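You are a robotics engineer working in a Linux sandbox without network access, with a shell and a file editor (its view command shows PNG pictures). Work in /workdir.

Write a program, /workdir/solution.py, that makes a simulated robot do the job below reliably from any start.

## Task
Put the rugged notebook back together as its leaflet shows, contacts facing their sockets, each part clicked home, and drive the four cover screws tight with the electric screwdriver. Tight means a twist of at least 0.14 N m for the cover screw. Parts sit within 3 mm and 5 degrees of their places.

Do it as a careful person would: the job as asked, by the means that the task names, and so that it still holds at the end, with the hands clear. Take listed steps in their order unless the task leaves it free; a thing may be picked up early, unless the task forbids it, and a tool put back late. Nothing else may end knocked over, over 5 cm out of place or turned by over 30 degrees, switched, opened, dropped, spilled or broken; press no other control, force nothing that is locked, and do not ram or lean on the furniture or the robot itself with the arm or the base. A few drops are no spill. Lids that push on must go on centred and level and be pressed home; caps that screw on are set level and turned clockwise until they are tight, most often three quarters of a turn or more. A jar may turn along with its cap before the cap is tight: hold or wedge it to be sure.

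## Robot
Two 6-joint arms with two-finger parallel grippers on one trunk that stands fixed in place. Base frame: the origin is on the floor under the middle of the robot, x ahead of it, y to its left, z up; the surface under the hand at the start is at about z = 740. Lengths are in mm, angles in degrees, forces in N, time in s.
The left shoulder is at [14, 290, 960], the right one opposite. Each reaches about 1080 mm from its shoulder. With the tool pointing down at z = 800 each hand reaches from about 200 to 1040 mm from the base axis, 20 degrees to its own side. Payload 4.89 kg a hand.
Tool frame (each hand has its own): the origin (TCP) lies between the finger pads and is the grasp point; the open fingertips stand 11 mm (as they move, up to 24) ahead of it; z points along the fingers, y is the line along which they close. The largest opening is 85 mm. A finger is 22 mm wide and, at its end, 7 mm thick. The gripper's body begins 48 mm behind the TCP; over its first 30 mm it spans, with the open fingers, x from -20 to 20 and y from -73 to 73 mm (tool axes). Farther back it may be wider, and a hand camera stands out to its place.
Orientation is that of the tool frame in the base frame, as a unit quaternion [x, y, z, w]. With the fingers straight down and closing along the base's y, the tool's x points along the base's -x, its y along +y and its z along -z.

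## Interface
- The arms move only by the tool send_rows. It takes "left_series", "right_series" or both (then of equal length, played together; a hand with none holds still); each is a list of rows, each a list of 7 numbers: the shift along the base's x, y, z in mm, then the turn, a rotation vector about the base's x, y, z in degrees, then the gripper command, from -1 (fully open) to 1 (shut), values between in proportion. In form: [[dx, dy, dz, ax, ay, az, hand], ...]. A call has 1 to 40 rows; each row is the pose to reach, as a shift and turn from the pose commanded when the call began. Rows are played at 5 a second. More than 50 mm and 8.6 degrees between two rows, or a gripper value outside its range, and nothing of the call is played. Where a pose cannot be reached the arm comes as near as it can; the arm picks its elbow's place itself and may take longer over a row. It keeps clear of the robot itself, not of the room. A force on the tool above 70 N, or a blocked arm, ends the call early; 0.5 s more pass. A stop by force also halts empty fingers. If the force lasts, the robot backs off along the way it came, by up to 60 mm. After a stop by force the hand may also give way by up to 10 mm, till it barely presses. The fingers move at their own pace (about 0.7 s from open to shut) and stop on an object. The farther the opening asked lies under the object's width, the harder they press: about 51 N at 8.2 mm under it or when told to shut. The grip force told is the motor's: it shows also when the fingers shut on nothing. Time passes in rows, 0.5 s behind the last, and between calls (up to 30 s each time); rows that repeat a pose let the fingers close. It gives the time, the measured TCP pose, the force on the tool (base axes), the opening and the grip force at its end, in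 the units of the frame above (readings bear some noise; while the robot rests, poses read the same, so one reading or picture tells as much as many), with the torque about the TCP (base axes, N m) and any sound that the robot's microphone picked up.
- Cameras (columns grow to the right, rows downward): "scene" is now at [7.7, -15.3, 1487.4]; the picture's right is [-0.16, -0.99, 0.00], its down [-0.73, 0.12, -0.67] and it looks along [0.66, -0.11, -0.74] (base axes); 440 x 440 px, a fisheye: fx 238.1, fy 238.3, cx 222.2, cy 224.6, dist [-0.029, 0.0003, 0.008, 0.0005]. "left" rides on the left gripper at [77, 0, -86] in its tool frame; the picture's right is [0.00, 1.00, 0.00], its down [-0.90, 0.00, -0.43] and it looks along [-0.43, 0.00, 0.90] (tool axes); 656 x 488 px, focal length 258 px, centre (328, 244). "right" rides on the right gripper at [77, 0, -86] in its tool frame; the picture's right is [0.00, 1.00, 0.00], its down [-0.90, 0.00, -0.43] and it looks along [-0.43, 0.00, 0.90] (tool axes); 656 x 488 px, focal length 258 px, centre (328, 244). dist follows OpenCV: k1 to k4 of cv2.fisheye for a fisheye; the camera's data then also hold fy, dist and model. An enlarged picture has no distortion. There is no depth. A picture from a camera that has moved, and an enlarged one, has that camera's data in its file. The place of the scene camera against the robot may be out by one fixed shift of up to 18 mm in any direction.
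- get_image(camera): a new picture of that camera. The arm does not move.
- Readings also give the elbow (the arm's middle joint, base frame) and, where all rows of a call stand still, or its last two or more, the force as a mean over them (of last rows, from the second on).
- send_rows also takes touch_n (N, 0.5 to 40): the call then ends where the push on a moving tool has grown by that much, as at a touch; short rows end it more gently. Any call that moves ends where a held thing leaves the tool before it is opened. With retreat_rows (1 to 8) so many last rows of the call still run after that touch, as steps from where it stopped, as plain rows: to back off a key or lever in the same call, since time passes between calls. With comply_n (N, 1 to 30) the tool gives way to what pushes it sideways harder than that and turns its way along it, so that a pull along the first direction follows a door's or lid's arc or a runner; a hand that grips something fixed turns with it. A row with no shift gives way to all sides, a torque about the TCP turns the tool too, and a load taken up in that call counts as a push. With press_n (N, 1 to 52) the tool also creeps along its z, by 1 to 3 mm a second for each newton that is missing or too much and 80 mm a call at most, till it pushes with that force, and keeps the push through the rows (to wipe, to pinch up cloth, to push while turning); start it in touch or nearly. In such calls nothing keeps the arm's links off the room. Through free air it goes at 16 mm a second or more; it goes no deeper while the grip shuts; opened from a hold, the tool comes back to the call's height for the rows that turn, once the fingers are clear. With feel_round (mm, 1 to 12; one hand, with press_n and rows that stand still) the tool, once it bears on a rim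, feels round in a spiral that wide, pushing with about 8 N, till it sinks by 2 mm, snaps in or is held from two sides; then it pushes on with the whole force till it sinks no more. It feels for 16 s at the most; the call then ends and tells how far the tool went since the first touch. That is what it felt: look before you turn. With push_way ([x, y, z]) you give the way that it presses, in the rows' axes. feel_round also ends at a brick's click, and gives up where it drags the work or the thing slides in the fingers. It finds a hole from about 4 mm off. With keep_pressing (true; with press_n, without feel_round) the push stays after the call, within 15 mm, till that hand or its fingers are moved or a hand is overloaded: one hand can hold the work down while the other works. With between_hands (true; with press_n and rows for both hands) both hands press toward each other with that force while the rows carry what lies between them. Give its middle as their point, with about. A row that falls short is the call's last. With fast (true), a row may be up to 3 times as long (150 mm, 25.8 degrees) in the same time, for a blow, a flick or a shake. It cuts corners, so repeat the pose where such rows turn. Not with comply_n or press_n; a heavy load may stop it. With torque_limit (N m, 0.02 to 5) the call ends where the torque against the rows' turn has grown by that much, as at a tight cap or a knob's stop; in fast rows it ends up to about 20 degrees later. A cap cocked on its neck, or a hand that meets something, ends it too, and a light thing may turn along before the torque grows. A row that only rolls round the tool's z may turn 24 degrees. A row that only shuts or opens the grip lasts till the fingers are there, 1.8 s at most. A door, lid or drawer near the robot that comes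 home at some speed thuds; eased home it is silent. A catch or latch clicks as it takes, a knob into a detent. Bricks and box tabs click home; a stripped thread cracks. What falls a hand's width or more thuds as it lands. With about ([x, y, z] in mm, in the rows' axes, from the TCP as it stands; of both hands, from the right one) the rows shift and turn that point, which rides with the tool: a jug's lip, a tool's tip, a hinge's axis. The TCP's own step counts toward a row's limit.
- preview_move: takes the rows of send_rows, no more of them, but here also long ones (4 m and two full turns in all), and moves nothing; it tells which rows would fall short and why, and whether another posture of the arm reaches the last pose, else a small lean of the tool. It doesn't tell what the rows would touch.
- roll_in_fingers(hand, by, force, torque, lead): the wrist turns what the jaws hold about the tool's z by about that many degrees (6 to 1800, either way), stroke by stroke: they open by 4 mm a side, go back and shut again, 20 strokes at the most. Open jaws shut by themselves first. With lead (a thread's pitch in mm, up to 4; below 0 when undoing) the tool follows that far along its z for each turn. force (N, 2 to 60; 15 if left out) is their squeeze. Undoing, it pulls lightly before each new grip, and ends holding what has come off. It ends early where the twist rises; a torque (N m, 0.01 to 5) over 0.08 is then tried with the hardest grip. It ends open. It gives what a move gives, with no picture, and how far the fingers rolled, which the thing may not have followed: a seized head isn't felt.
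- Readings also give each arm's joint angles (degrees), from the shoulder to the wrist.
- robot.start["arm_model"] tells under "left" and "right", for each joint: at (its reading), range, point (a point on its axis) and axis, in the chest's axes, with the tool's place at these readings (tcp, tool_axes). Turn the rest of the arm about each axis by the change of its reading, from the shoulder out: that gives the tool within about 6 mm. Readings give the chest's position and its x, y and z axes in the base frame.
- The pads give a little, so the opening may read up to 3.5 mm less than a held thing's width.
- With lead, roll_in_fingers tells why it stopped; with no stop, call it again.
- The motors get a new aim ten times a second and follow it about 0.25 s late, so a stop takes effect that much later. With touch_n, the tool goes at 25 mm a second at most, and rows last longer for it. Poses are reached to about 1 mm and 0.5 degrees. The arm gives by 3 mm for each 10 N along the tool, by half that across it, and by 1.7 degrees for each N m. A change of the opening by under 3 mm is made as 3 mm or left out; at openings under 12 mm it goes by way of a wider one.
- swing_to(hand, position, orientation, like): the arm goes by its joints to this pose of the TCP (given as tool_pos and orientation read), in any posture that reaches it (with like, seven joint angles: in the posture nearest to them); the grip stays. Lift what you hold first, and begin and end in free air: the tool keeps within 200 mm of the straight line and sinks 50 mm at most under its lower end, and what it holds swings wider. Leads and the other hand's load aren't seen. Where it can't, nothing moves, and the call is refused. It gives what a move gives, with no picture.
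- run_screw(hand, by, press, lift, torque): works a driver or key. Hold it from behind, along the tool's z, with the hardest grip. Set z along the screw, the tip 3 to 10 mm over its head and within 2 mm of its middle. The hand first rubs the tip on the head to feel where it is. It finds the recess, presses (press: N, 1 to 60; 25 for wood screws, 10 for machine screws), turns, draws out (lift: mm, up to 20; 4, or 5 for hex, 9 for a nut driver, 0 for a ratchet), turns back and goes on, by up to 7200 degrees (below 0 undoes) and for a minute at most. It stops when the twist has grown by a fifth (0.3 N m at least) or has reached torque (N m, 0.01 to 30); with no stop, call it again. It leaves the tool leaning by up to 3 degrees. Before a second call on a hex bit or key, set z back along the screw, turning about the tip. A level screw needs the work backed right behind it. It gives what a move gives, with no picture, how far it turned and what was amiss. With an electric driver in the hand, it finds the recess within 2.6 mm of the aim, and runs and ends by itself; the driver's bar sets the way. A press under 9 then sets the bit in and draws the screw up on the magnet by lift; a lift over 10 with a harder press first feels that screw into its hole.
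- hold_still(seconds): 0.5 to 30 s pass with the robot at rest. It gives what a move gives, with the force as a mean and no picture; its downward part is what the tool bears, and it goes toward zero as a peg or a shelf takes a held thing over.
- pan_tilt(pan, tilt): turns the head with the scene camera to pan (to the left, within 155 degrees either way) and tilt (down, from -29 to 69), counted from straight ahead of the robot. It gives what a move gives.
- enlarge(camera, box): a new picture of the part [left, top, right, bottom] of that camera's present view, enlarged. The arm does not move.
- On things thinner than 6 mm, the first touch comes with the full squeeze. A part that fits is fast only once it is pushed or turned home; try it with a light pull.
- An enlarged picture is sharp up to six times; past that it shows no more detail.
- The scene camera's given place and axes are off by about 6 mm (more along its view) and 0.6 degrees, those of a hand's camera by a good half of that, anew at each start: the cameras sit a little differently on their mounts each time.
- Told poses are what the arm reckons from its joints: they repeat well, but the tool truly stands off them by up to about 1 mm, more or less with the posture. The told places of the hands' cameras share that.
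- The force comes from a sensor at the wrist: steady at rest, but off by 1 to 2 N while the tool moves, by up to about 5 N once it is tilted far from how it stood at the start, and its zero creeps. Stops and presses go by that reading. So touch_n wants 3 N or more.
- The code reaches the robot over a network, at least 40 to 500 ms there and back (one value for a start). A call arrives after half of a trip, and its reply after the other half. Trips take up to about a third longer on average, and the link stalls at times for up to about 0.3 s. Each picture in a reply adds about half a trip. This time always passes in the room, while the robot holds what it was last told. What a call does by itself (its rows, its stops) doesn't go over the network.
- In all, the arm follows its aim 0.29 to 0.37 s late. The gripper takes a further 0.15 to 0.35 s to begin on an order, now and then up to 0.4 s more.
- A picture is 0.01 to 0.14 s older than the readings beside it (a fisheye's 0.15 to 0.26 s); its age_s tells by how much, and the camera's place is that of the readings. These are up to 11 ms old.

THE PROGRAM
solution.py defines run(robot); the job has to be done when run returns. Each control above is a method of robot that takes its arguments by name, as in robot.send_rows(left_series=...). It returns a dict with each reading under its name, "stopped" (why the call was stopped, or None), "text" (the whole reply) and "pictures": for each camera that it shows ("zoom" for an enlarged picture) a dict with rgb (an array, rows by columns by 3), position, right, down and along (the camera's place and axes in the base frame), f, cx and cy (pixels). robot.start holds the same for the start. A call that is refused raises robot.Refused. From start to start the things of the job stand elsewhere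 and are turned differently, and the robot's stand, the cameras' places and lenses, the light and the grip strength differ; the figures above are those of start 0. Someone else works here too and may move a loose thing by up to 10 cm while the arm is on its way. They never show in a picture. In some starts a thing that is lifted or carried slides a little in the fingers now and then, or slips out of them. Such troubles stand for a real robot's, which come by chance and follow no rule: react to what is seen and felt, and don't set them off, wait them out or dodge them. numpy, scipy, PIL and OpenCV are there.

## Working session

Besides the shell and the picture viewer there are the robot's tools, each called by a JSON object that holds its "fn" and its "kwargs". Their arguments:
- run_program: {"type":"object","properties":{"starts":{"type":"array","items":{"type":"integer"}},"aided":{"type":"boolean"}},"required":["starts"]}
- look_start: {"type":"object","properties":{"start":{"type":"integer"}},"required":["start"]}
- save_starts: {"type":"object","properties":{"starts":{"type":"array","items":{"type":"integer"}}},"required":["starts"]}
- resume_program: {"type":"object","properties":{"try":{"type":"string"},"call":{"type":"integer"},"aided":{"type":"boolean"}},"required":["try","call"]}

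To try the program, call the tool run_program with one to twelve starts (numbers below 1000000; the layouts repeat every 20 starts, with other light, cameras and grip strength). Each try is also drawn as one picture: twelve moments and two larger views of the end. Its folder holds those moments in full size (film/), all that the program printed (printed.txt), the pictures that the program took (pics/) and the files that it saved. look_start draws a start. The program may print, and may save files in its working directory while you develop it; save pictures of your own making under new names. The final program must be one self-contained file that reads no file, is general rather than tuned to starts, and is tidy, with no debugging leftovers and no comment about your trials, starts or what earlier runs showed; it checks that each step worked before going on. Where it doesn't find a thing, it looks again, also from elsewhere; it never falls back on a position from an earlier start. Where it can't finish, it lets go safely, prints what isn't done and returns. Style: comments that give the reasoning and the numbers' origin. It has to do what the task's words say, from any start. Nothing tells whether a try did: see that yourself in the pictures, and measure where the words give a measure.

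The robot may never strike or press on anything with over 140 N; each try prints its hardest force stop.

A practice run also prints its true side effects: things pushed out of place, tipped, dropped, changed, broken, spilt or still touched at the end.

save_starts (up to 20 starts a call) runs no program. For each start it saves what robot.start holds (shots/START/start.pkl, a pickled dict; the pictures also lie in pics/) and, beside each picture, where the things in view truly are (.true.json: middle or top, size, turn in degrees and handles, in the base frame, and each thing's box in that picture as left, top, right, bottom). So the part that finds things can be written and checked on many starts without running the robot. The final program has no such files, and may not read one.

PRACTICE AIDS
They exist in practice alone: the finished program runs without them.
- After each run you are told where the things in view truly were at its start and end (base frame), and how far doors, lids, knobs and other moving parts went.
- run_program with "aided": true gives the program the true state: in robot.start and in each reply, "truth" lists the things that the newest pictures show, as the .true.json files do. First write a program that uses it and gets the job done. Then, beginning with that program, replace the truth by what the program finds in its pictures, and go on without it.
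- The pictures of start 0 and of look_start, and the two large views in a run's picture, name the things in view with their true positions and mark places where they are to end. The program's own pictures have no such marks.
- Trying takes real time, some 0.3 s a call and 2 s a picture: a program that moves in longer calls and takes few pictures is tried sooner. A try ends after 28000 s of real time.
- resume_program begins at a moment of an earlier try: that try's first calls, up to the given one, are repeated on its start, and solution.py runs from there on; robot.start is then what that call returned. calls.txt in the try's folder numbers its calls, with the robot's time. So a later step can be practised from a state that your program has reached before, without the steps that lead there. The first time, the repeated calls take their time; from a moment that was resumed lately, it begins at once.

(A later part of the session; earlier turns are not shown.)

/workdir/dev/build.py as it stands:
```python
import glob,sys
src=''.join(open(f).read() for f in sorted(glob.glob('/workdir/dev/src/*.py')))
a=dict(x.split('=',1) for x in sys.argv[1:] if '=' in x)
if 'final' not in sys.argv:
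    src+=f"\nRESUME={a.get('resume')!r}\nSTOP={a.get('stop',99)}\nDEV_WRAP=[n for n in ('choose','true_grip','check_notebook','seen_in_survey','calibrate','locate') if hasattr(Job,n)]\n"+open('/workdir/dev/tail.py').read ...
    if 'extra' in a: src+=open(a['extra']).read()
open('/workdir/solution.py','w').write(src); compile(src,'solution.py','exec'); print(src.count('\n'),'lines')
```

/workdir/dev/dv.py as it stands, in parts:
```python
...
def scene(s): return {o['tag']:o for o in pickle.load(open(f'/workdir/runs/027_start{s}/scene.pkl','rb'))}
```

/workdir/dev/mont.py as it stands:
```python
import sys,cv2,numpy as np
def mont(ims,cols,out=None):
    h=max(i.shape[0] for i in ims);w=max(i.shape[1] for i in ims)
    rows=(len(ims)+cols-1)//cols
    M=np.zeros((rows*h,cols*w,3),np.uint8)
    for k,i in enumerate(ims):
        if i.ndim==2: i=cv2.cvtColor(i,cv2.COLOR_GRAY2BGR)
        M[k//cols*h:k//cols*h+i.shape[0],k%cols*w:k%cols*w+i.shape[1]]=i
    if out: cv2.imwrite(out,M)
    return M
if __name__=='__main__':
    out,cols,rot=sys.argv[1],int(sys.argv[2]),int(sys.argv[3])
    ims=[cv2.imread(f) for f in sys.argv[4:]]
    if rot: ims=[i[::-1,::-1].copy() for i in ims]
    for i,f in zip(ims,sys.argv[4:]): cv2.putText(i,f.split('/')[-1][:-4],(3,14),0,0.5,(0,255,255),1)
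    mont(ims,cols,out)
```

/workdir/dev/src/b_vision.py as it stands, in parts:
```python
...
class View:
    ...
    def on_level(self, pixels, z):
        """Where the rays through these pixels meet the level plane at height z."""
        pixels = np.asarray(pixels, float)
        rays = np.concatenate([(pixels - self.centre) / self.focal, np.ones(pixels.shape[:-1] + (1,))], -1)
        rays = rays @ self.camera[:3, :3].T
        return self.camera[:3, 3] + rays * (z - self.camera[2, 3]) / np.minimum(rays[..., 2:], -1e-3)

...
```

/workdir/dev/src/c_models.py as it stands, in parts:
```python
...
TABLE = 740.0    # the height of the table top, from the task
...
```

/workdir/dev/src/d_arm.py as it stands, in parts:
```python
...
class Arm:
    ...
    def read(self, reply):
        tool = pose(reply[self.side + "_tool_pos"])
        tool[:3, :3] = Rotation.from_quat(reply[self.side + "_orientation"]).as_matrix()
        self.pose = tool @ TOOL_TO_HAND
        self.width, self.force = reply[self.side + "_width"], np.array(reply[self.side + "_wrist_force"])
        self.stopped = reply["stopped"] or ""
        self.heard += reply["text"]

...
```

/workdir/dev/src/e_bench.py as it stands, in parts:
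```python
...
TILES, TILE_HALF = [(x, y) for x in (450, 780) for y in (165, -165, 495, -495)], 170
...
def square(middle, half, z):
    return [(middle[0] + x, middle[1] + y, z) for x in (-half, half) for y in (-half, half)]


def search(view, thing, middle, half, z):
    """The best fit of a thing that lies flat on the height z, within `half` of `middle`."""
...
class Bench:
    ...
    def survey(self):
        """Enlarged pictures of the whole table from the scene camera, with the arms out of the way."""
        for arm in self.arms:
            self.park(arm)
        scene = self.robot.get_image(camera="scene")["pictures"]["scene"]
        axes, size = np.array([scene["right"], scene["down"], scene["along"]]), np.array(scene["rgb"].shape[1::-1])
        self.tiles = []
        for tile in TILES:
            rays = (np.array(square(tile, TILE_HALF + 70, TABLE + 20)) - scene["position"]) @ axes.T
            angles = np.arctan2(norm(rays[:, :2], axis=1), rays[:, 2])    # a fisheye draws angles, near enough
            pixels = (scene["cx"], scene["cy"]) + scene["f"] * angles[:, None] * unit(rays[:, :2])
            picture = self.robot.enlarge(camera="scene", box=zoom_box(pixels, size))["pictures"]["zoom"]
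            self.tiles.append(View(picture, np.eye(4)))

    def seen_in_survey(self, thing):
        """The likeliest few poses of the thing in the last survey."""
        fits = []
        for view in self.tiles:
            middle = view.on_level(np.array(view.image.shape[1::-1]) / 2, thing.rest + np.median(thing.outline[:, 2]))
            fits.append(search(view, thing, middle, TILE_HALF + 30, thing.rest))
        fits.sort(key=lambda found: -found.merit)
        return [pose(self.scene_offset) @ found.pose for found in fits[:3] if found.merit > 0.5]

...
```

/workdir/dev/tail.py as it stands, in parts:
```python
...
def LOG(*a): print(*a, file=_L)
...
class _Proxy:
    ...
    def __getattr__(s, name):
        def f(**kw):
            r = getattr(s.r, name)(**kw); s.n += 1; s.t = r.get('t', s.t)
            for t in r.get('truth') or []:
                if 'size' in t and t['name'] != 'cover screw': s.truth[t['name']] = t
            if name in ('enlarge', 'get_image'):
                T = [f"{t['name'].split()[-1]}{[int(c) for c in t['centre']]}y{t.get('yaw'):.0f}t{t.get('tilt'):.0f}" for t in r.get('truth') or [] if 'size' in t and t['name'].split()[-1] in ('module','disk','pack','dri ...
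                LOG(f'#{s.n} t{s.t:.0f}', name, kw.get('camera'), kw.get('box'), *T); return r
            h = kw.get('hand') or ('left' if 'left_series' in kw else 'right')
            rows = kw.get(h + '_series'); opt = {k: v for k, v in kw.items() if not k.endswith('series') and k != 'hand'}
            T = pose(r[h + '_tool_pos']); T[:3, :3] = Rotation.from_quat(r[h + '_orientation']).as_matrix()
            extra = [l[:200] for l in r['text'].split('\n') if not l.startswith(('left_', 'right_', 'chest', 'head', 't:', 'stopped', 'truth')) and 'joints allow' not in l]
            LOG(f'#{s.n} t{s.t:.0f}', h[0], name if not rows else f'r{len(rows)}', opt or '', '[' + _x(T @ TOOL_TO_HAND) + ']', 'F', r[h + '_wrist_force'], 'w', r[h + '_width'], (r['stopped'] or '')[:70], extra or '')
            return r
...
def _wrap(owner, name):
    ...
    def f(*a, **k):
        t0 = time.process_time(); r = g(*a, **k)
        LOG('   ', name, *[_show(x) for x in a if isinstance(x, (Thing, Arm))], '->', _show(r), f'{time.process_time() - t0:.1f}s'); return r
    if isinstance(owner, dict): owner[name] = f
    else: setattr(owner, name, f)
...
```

{"fn": "run_program", "kwargs": {"starts": [1,8], "aided": true}}

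```text
start 1: the program ran to its end; ended at 46 s after 62 calls; force stops 0; side effects: none; picture: runs/028_start1/film.png
truly, at the start (base frame, mm): short memory module middle [793.0, 285.0, 756.0], turned -75.0 degrees; tabbed hard disk middle [745.0, 421.0, 749.0], turned -95.0 degrees; flat battery pack middle [489.0, 392.0, 748.0], turned -83.0 degrees; modular optical drive middle [618.0, 421.0, 771.0], turned -179.0 degrees; vented base cover middle [536.0, -219.0, 747.0], turned -91.0 degrees; cover screw middle [681.0, -201.0, 752.0], turned -90.0 degrees; cover screw middle [681.0, -231.0, 752.0], turned -90.0 degrees; cover screw middle [681.0, -261.0, 752.0], turned -90.0 degrees; cover screw middle [682.0, -291.0, 752.0], turned -90.0 degrees; electric cross screwdriver middle [790.0, 90.0, 899.0], turned -79.0 degrees; blue screw stand middle [681.0, -246.0, 745.0], turned -90.0 degrees; rugged notebook middle [590.0, 80.0, 765.0], turned -90.0 degrees; electric cross screwdriver shaft middle [791.0, 90.0, 795.0], turned to 0.0 degrees (shut 0.0, open 360.0); yellow power lead middle [690.0, -505.0, 743.0]; foam rib middle [793.0, 285.0, 747.0], turned -75.0 degrees; yellow power plug middle [795.0, -445.0, 745.0], turned -90.0 degrees
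truly, at the end (base frame, mm): short memory module middle [793.0, 285.0, 756.0], turned -75.0 degrees; tabbed hard disk middle [745.0, 421.0, 749.0], turned -95.0 degrees; flat battery pack middle [489.0, 392.0, 748.0], turned -83.0 degrees; modular optical drive middle [618.0, 421.0, 771.0], turned -179.0 degrees; vented base cover middle [536.0, -219.0, 747.0], turned -91.0 degrees; cover screw middle [681.0, -201.0, 752.0], turned -90.0 degrees; cover screw middle [681.0, -231.0, 752.0], turned -90.0 degrees; cover screw middle [681.0, -261.0, 752.0], turned -90.0 degrees; cover screw middle [682.0, -291.0, 752.0], turned -90.0 degrees; boot stick middle [470.0, 660.0, 767.0], turned -90.0 degrees; stick holder middle [470.0, 660.0, 747.0], turned -90.0 degrees; cooler fan middle [540.0, 605.0, 748.0], turned -90.0 degrees; processor middle [480.0, 760.0, 755.0], turned -90.0 degrees; processor rest middle [480.0, 760.0, 746.0], turned -90.0 degrees; heat sink middle [680.0, 605.0, 760.0], turned -90.0 degrees; long memory module middle [680.0, 696.0, 765.0], turned -90.0 degrees
truly, parts that move: electric cross screwdriver shaft turns from 0 (shut) to 360 (open) degrees: 0 at the start, 0 to 0 on the way, 0 at the end
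finding the notebook and the screwdriver: the notebook or the screwdriver is not in sight
finding the notebook and the screwdriver: the notebook or the screwdriver is not in sight
finding the notebook and the screwdriver: the notebook or the screwdriver is not in sight
finding the notebook and the screwdriver: the notebook or the screwdriver is not in sight
finding the notebook and the screwdriver: the notebook or the screwdriver is not in sight
finding the notebook and the screwdriver: the notebook or the screwdriver is not in sight
Not done: finding the notebook and the screwdriver; fitting the memory module; fitting the hard disk; fitting the battery; fitting the optical drive; fitting the base cover; setting screw 1 in its hole; setting screw 2 in its hole; setting screw 3 in its hole; setting screw 4 in its hole; driving the screws and putting the screwdriver back

start 8: the program ran to its end; ended at 45 s after 62 calls; force stops 0; side effects: none; picture: runs/028_start8/film.png
truly, at the start (base frame, mm): short memory module middle [775.0, 78.0, 756.0], turned -89.0 degrees; tabbed hard disk middle [761.0, 282.0, 749.0], turned -17.0 degrees; flat battery pack middle [465.0, 313.0, 748.0], turned 88.0 degrees; modular optical drive middle [601.0, 215.0, 771.0], turned -168.0 degrees; vented base cover middle [571.0, -367.0, 747.0], turned -97.0 degrees; cover screw middle [793.0, -311.0, 752.0], turned -106.0 degrees; cover screw middle [785.0, -340.0, 752.0], turned -106.0 degrees; cover screw middle [776.0, -369.0, 752.0], turned -106.0 degrees; cover screw middle [768.0, -397.0, 752.0], turned -106.0 degrees; rugged notebook middle [590.0, -70.0, 765.0], turned -90.0 degrees; foam block middle [600.0, 217.0, 749.0], turned -78.0 degrees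; electric cross screwdriver middle [782.0, -180.0, 899.0], turned -78.0 degrees; way bar (green end pushed in: it drives in; red: o middle [778.0, -181.0, 848.0], slid to 5.0 (shut -5.0, open 5.0); foam rib middle [775.0, 78.0, 747.0], turned -89.0 degrees; electric cross screwdriver shaft middle [783.0, -180.0, 795.0], turned to 0.0 degrees (shut 0.0, open 360.0); tool block middle [783.0, -180.0, 775.0], turned -78.0 degrees
truly, at the end (base frame, mm): short memory module middle [775.0, 78.0, 756.0], turned -89.0 degrees; tabbed hard disk middle [761.0, 282.0, 749.0], turned -17.0 degrees; flat battery pack middle [465.0, 313.0, 748.0], turned 88.0 degrees; modular optical drive middle [601.0, 215.0, 771.0], turned -168.0 degrees; vented base cover middle [571.0, -367.0, 747.0], turned -97.0 degrees; cover screw middle [793.0, -311.0, 752.0], turned -106.0 degrees; cover screw middle [785.0, -340.0, 752.0], turned -106.0 degrees; cover screw middle [776.0, -369.0, 752.0], turned -106.0 degrees; cover screw middle [768.0, -397.0, 752.0], turned -106.0 degrees; boot stick middle [470.0, 510.0, 767.0], turned -90.0 degrees; processor middle [480.0, 610.0, 755.0], turned -90.0 degrees; stick holder middle [470.0, 510.0, 747.0], turned -90.0 degrees; processor rest middle [480.0, 610.0, 746.0], turned -90.0 degrees; cooler fan middle [540.0, 455.0, 748.0], turned -90.0 degrees; long memory module middle [680.0, 572.0, 765.0], turned -90.0 degrees; long memory module middle [680.0, 546.0, 765.0], turned -90.0 degrees
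truly, parts that move: way bar (green end pushed in: it drives in; red: o slides from -5 (shut) to 5 (open) mm: 5 at the start, 5 to 5 on the way, 5 at the end; electric cross screwdriver shaft turns from 0 (shut) to 360 (open) degrees: 0 at the start, 0 to 0 on the way, 0 at the end
finding the notebook and the screwdriver: the notebook or the screwdriver is not in sight
finding the notebook and the screwdriver: the notebook or the screwdriver is not in sight
finding the notebook and the screwdriver: the notebook or the screwdriver is not in sight
finding the notebook and the screwdriver: the notebook or the screwdriver is not in sight
finding the notebook and the screwdriver: the notebook or the screwdriver is not in sight
finding the notebook and the screwdriver: the notebook or the screwdriver is not in sight
Not done: finding the notebook and the screwdriver; fitting the memory module; fitting the hard disk; fitting the battery; fitting the optical drive; fitting the base cover; setting screw 1 in its hole; setting screw 2 in its hole; setting screw 3 in its hole; setting screw 4 in its hole; driving the screws and putting the screwdriver back
```

```bash
cd /workdir; head -32 runs/028_start1/log.txt | cut -c1-170; python3 dev/mont.py /tmp/m.png 4 0 $(ls runs/028_start1/pics/*zoom.png | head -8)
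```

```text
===== 0 finding the notebook and the screwdriver call 0
#1 t1 r pan_tilt {'pan': 0, 'tilt': 50} [648.4 -323.2 994.5 0.0 0.0 0.0] F [0.1, -0.1, 0.0] w 85.1  
#2 t4 l r10  [430.2 559.7 1050.0 -0.1 -0.1 0.0] F [0.1, -0.3, 0.0] w 85.1  
#3 t6 r r8  [429.9 -559.8 1049.6 0.0 -0.1 0.0] F [-0.2, 0.1, -0.1] w 85.1  
#4 t6 get_image scene None module[793, 285, 756]y-75t0 disk[745, 421, 749]y-95t0 pack[489, 392, 748]y-83t0 drive[618, 421, 771]y-179t90 cover[536, -219, 747]y-91t0 screw[
#5 t6 enlarge scene [101, 195, 246, 340] module[793, 285, 756]y-75t0 disk[745, 421, 749]y-95t0 pack[489, 392, 748]y-83t0 drive[618, 421, 771]y-179t90 cover[536, -219, 747
#6 t6 enlarge scene [198, 195, 343, 340] module[793, 285, 756]y-75t0 disk[745, 421, 749]y-95t0 pack[489, 392, 748]y-83t0 drive[618, 421, 771]y-179t90 cover[536, -219, 747
#7 t6 enlarge scene [33, 202, 162, 331] module[793, 285, 756]y-75t0 disk[745, 421, 749]y-95t0 pack[489, 392, 748]y-83t0 drive[618, 421, 771]y-179t90 cover[536, -219, 747]
#8 t6 enlarge scene [282, 201, 411, 331] module[793, 285, 756]y-75t0 disk[745, 421, 749]y-95t0 pack[489, 392, 748]y-83t0 drive[618, 421, 771]y-179t90 cover[536, -219, 747
#9 t6 enlarge scene [121, 142, 242, 262] module[793, 285, 756]y-75t0 disk[745, 421, 749]y-95t0 pack[489, 392, 748]y-83t0 drive[618, 421, 771]y-179t90 cover[536, -219, 747
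#10 t6 enlarge scene [202, 142, 323, 262] module[793, 285, 756]y-75t0 disk[745, 421, 749]y-95t0 pack[489, 392, 748]y-83t0 drive[618, 421, 771]y-179t90 cover[536, -219, 74
#11 t6 enlarge scene [59, 145, 173, 259] module[793, 285, 756]y-75t0 disk[745, 421, 749]y-95t0 pack[489, 392, 748]y-83t0 drive[618, 421, 771]y-179t90 cover[536, -219, 747
#12 t6 enlarge scene [270, 145, 385, 259] module[793, 285, 756]y-75t0 disk[745, 421, 749]y-95t0 pack[489, 392, 748]y-83t0 drive[618, 421, 771]y-179t90 cover[536, -219, 74
    search notebook -> Fit(523.0 358.9 741.0 -0.1 -0.8 -178.7 s0.28 v1.00) 0.4s
    search notebook -> Fit(516.2 -206.4 740.3 0.9 -0.0 -0.2 s0.25 v1.00) 0.3s
    search notebook -> Fit(499.6 722.7 739.9 -0.0 0.1 -86.4 s0.32 v1.00) 0.3s
    search notebook -> Fit(433.4 -440.6 739.3 -0.3 1.1 0.0 s0.26 v1.00) 0.3s
    search notebook -> Fit(591.6 19.4 740.8 -0.0 -0.5 0.4 s0.75 v0.98) 0.3s
    search notebook -> Fit(567.6 -207.5 739.9 -0.0 0.1 2.8 s0.21 v1.00) 0.3s
    search notebook -> Fit(591.4 579.3 739.7 -0.6 0.1 178.9 s0.26 v1.00) 0.3s
    search notebook -> Fit(918.2 -527.7 740.6 -0.7 0.5 89.4 s0.18 v1.00) 0.3s
    seen_in_survey notebook -> ([591.6 19.4 740.8 -0.0 -0.5 0.4]) 2.7s
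    search screwdriver -> Fit(403.8 41.6 966.1 -0.2 -0.1 3.9 s0.15 v1.00) 0.2s
    search screwdriver -> Fit(404.4 41.5 966.1 -0.2 -0.1 -86.6 s0.15 v1.00) 0.2s
    search screwdriver -> Fit(328.1 309.6 966.0 -0.0 0.0 9.4 s0.14 v1.00) 0.2s
    search screwdriver -> Fit(125.2 -235.2 966.0 -0.2 0.2 -87.5 s0.16 v1.00) 0.2s
    search screwdriver -> Fit(407.9 21.6 965.9 -0.0 0.0 3.6 s0.24 v1.00) 0.2s
    search screwdriver -> Fit(378.3 41.5 966.1 -0.1 -0.0 -2.0 s0.23 v0.68) 0.2s
    search screwdriver -> Fit(485.2 507.3 966.0 0.1 -0.1 -168.4 s0.17 v1.00) 0.2s
    search screwdriver -> Fit(659.6 -414.0 966.0 0.0 0.0 146.3 s0.18 v1.00) 0.2s
    seen_in_survey screwdriver -> () 1.5s
!!!!! TROUBLE finding the notebook and the screwdriver the notebook or the screwdriver is not in sight
```

View /tmp/m.png

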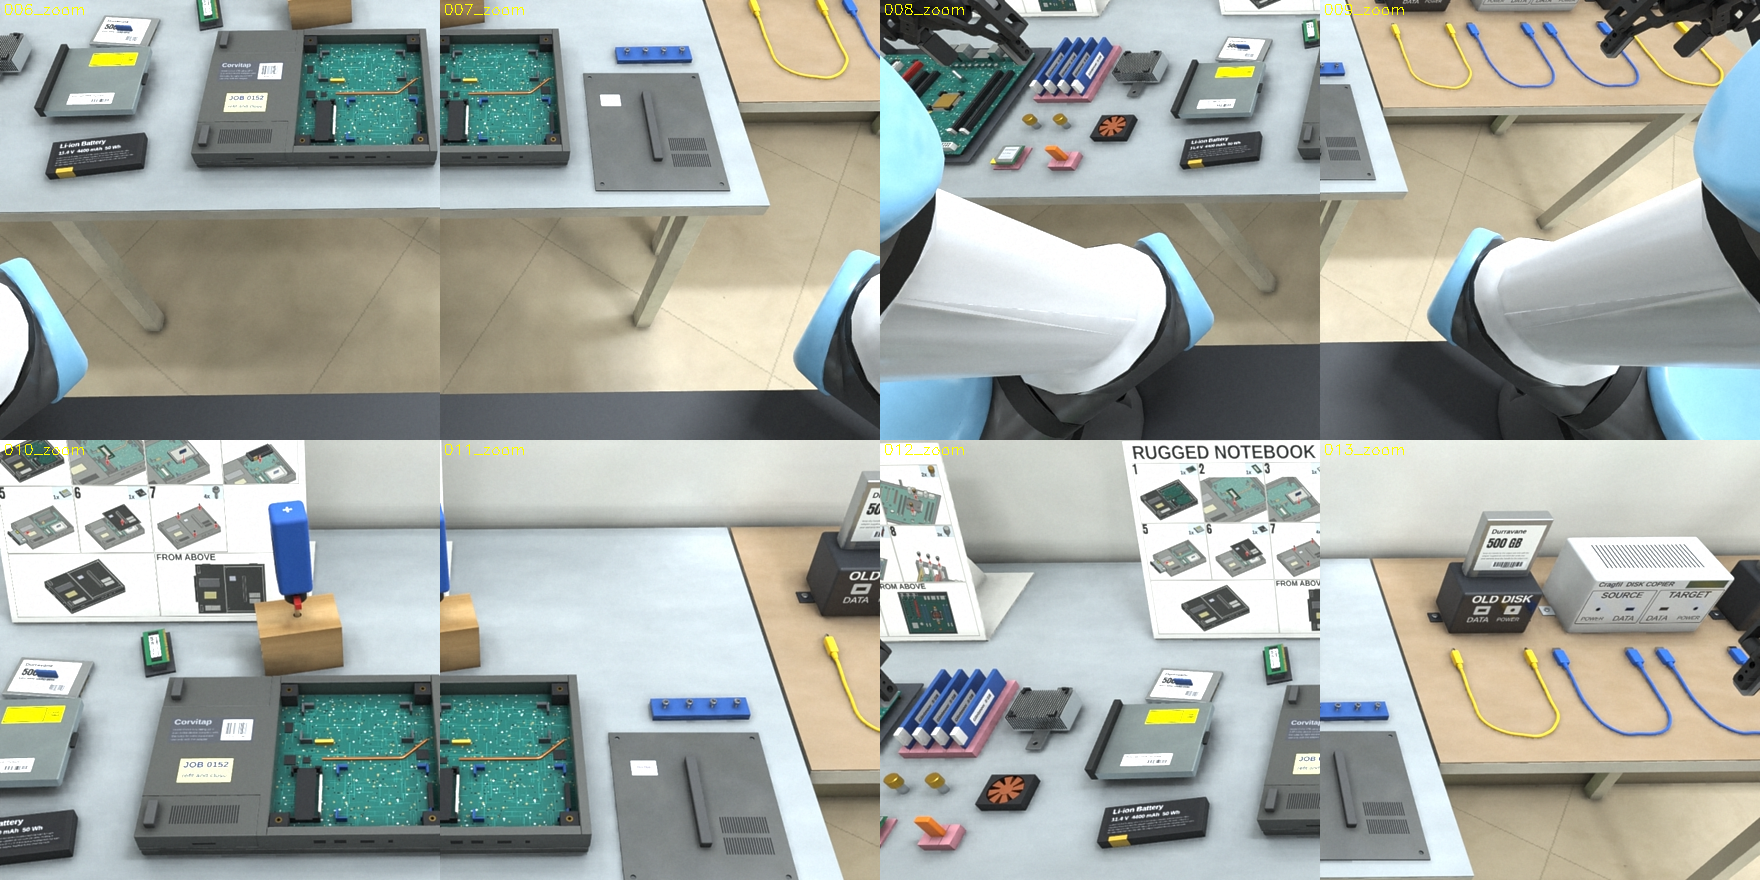

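```bash
cd /workdir; python3 - <<'E'
p='dev/src/e_bench.py'; s=open(p).read()
s=s.replace("""            rays = (np.array(square(tile, TILE_HALF + 70, TABLE + 20)) - scene["position"]) @ axes.T
""","""            corners = square(tile, TILE_HALF + 70, TABLE) + square(tile, TILE_HALF - 40, self.driver.rest + 20)
            rays = (np.array(corners) - scene["position"]) @ axes.T
""")
s=s.replace("""        fits = []
        for view in self.tiles:
            middle = view.on_level(np.array(view.image.shape[1::-1]) / 2, thing.rest + np.median(thing.outline[:, 2]))
            fits.append(search(view, thing, middle, TILE_HALF + 30, thing.rest))
""","""        fits = [search(view, thing, tile, TILE_HALF, thing.rest) for view, tile in zip(self.tiles, TILES)]
""")
open(p,'w').write(s)
p='dev/tail.py'; s=open(p).read()
s=s.replace("""kw.get('box'), *T); return r""","""kw.get('box'), *(T if kw.get('camera') != 'scene' else [])); return r""")
s=s.replace("""        LOG('   ', name, *[""","""        if sys._getframe(1).f_code.co_name != 'seen_in_survey' or r.merit > .45: LOG('   ', name, *[""")
open(p,'w').write(s)
E
python3 dev/build.py
```

```text
1160 lines
```

{"fn": "run_program", "kwargs": {"starts": [1,8], "aided": true}}

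```text
start 1: the program ran to its end; ended at 9 s after 12 calls; force stops 0; side effects: none; picture: runs/029_start1/film.png
truly, at the start (base frame, mm): short memory module middle [793.0, 285.0, 756.0], turned -75.0 degrees; tabbed hard disk middle [745.0, 421.0, 749.0], turned -95.0 degrees; flat battery pack middle [489.0, 392.0, 748.0], turned -83.0 degrees; modular optical drive middle [618.0, 421.0, 771.0], turned -179.0 degrees; vented base cover middle [536.0, -219.0, 747.0], turned -91.0 degrees; cover screw middle [681.0, -201.0, 752.0], turned -90.0 degrees; cover screw middle [681.0, -231.0, 752.0], turned -90.0 degrees; cover screw middle [681.0, -261.0, 752.0], turned -90.0 degrees; cover screw middle [682.0, -291.0, 752.0], turned -90.0 degrees; electric cross screwdriver middle [790.0, 90.0, 899.0], turned -79.0 degrees; blue screw stand middle [681.0, -246.0, 745.0], turned -90.0 degrees; rugged notebook middle [590.0, 80.0, 765.0], turned -90.0 degrees; electric cross screwdriver shaft middle [791.0, 90.0, 795.0], turned to 0.0 degrees (shut 0.0, open 360.0); yellow power lead middle [690.0, -505.0, 743.0]; foam rib middle [793.0, 285.0, 747.0], turned -75.0 degrees; yellow power plug middle [795.0, -445.0, 745.0], turned -90.0 degrees
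truly, at the end (base frame, mm): short memory module middle [793.0, 285.0, 756.0], turned -75.0 degrees; tabbed hard disk middle [745.0, 421.0, 749.0], turned -95.0 degrees; flat battery pack middle [489.0, 392.0, 748.0], turned -83.0 degrees; modular optical drive middle [618.0, 421.0, 771.0], turned -179.0 degrees; vented base cover middle [536.0, -219.0, 747.0], turned -91.0 degrees; cover screw middle [681.0, -201.0, 752.0], turned -90.0 degrees; cover screw middle [681.0, -231.0, 752.0], turned -90.0 degrees; cover screw middle [681.0, -261.0, 752.0], turned -90.0 degrees; cover screw middle [682.0, -291.0, 752.0], turned -90.0 degrees; stick holder middle [470.0, 660.0, 747.0], turned -90.0 degrees; cooler fan middle [540.0, 605.0, 748.0], turned -90.0 degrees; processor middle [480.0, 760.0, 755.0], turned -90.0 degrees; processor rest middle [480.0, 760.0, 746.0], turned -90.0 degrees; heat sink middle [680.0, 605.0, 760.0], turned -90.0 degrees; long memory module middle [680.0, 696.0, 765.0], turned -90.0 degrees; yellow power lead middle [690.0, -505.0, 743.0]
truly, parts that move: electric cross screwdriver shaft turns from 0 (shut) to 360 (open) degrees: 0 at the start, 0 to 0 on the way, 0 at the end
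vers = self.seen_in_survey(self.notebook), self.seen_in_survey(self.driver)
                         ~~~~~~~~~~~~~~~~~~~^^^^^^^^^^^^^^^
  File "solution.py", line 1119, in f
    t0 = time.process_time(); r = g(*a, **k)
                                  ~^^^^^^^^^
  File "solution.py", line 700, in seen_in_survey
    fits.sort(key=lambda found: -found.merit)
    ~~~~~~~~~^^^^^^^^^^^^^^^^^^^^^^^^^^^^^^^^
  File "solution.py", line 700, in <lambda>
    fits.sort(key=lambda found: -found.merit)
                                 ^^^^^^^^^^^
AttributeError: 'NoneType' object has no attribute 'merit'

start 8: the program ran to its end; ended at 8 s after 12 calls; force stops 0; side effects: none; picture: runs/029_start8/film.png
truly, at the start (base frame, mm): short memory module middle [775.0, 78.0, 756.0], turned -89.0 degrees; tabbed hard disk middle [761.0, 282.0, 749.0], turned -17.0 degrees; flat battery pack middle [465.0, 313.0, 748.0], turned 88.0 degrees; modular optical drive middle [601.0, 215.0, 771.0], turned -168.0 degrees; vented base cover middle [571.0, -367.0, 747.0], turned -97.0 degrees; cover screw middle [793.0, -311.0, 752.0], turned -106.0 degrees; cover screw middle [785.0, -340.0, 752.0], turned -106.0 degrees; cover screw middle [776.0, -369.0, 752.0], turned -106.0 degrees; cover screw middle [768.0, -397.0, 752.0], turned -106.0 degrees; rugged notebook middle [590.0, -70.0, 765.0], turned -90.0 degrees; foam block middle [600.0, 217.0, 749.0], turned -78.0 degrees; electric cross screwdriver middle [782.0, -180.0, 899.0], turned -78.0 degrees; way bar (green end pushed in: it drives in; red: o middle [778.0, -181.0, 848.0], slid to 5.0 (shut -5.0, open 5.0); foam rib middle [775.0, 78.0, 747.0], turned -89.0 degrees; electric cross screwdriver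 shaft middle [783.0, -180.0, 795.0], turned to 0.0 degrees (shut 0.0, open 360.0); tool block middle [783.0, -180.0, 775.0], turned -78.0 degrees
truly, at the end (base frame, mm): short memory module middle [775.0, 78.0, 756.0], turned -89.0 degrees; tabbed hard disk middle [761.0, 282.0, 749.0], turned -17.0 degrees; flat battery pack middle [465.0, 313.0, 748.0], turned 88.0 degrees; modular optical drive middle [601.0, 215.0, 771.0], turned -168.0 degrees; vented base cover middle [571.0, -367.0, 747.0], turned -97.0 degrees; cover screw middle [793.0, -311.0, 752.0], turned -106.0 degrees; cover screw middle [785.0, -340.0, 752.0], turned -106.0 degrees; cover screw middle [776.0, -369.0, 752.0], turned -106.0 degrees; cover screw middle [768.0, -397.0, 752.0], turned -106.0 degrees; boot stick middle [470.0, 510.0, 767.0], turned -90.0 degrees; processor middle [480.0, 610.0, 755.0], turned -90.0 degrees; stick holder middle [470.0, 510.0, 747.0], turned -90.0 degrees; processor rest middle [480.0, 610.0, 746.0], turned -90.0 degrees; cooler fan middle [540.0, 455.0, 748.0], turned -90.0 degrees; long memory module middle [680.0, 572.0, 765.0], turned -90.0 degrees; long memory module middle [680.0, 546.0, 765.0], turned -90.0 degrees
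truly, parts that move: way bar (green end pushed in: it drives in; red: o slides from -5 (shut) to 5 (open) mm: 5 at the start, 5 to 5 on the way, 5 at the end; electric cross screwdriver shaft turns from 0 (shut) to 360 (open) degrees: 0 at the start, 0 to 0 on the way, 0 at the end
vers = self.seen_in_survey(self.notebook), self.seen_in_survey(self.driver)
                         ~~~~~~~~~~~~~~~~~~~^^^^^^^^^^^^^^^
  File "solution.py", line 1119, in f
    t0 = time.process_time(); r = g(*a, **k)
                                  ~^^^^^^^^^
  File "solution.py", line 700, in seen_in_survey
    fits.sort(key=lambda found: -found.merit)
    ~~~~~~~~~^^^^^^^^^^^^^^^^^^^^^^^^^^^^^^^^
  File "solution.py", line 700, in <lambda>
    fits.sort(key=lambda found: -found.merit)
                                 ^^^^^^^^^^^
AttributeError: 'NoneType' object has no attribute 'merit'
```

```bash
cd /workdir; python3 - <<'E'
p='dev/tail.py'; s=open(p).read()
s=s.replace("""f'{time.process_time() - t0:.1f}s'); return r""","""f'{time.process_time() - t0:.1f}s')\n        return r""")
open(p,'w').write(s)
E
python3 dev/build.py
```

```text
1161 lines
```

{"fn": "run_program", "kwargs": {"starts": [8], "aided": true}}

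```text
start 8: the program ran to its end; ended at 593 s after 303 calls; force stops 0; side effects: none; picture: runs/030_start8/film.png
truly, at the start (base frame, mm): short memory module middle [775.0, 78.0, 756.0], turned -89.0 degrees; tabbed hard disk middle [761.0, 282.0, 749.0], turned -17.0 degrees; flat battery pack middle [465.0, 313.0, 748.0], turned 88.0 degrees; modular optical drive middle [601.0, 215.0, 771.0], turned -168.0 degrees; vented base cover middle [571.0, -367.0, 747.0], turned -97.0 degrees; cover screw middle [793.0, -311.0, 752.0], turned -106.0 degrees; cover screw middle [785.0, -340.0, 752.0], turned -106.0 degrees; cover screw middle [776.0, -369.0, 752.0], turned -106.0 degrees; cover screw middle [768.0, -397.0, 752.0], turned -106.0 degrees; rugged notebook middle [590.0, -70.0, 765.0], turned -90.0 degrees; foam block middle [600.0, 217.0, 749.0], turned -78.0 degrees; electric cross screwdriver middle [782.0, -180.0, 899.0], turned -78.0 degrees; way bar (green end pushed in: it drives in; red: o middle [778.0, -181.0, 848.0], slid to 5.0 (shut -5.0, open 5.0); foam rib middle [775.0, 78.0, 747.0], turned -89.0 degrees; electric cross screwdriver shaft middle [783.0, -180.0, 795.0], turned to 0.0 degrees (shut 0.0, open 360.0); tool block middle [783.0, -180.0, 775.0], turned -78.0 degrees
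truly, at the end (base frame, mm): short memory module middle [538.0, -78.0, 766.0], turned -90.0 degrees; tabbed hard disk middle [540.0, -166.0, 767.0], turned -90.0 degrees; flat battery pack middle [646.0, -136.0, 766.0], turned -90.0 degrees; modular optical drive middle [591.0, 38.0, 772.0], turned 180.0 degrees; vented base cover middle [590.0, -135.0, 784.0], turned -90.0 degrees; cover screw middle [492.0, -218.0, 776.0], turned -107.0 degrees; cover screw middle [492.0, -52.0, 776.0], turned -106.0 degrees; cover screw middle [688.0, -218.0, 776.0], turned -107.0 degrees; cover screw middle [688.0, -52.0, 776.0], turned -106.0 degrees; boot stick middle [470.0, 510.0, 767.0], turned -90.0 degrees; processor middle [480.0, 610.0, 755.0], turned -90.0 degrees; stick holder middle [470.0, 510.0, 747.0], turned -90.0 degrees; processor rest middle [480.0, 610.0, 746.0], turned -90.0 degrees; cooler fan middle [540.0, 455.0, 748.0], turned -90.0 degrees; long memory module middle [680.0, 572.0, 765.0], turned -90.0 degrees; long memory module middle [680.0, 546.0, 765.0], turned -90.0 degrees
truly, parts that move: way bar (green end pushed in: it drives in; red: o slides from -5 (shut) to 5 (open) mm: 5 at the start, 5 to 5 on the way, 5 at the end; electric cross screwdriver shaft turns from 0 (shut) to 360 (open) degrees: 0 at the start, -8664.1 to 0 on the way, -8664.1 at the end
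setting screw 1 in its hole: the screw no longer stands where it was seen
The notebook is back together.
```

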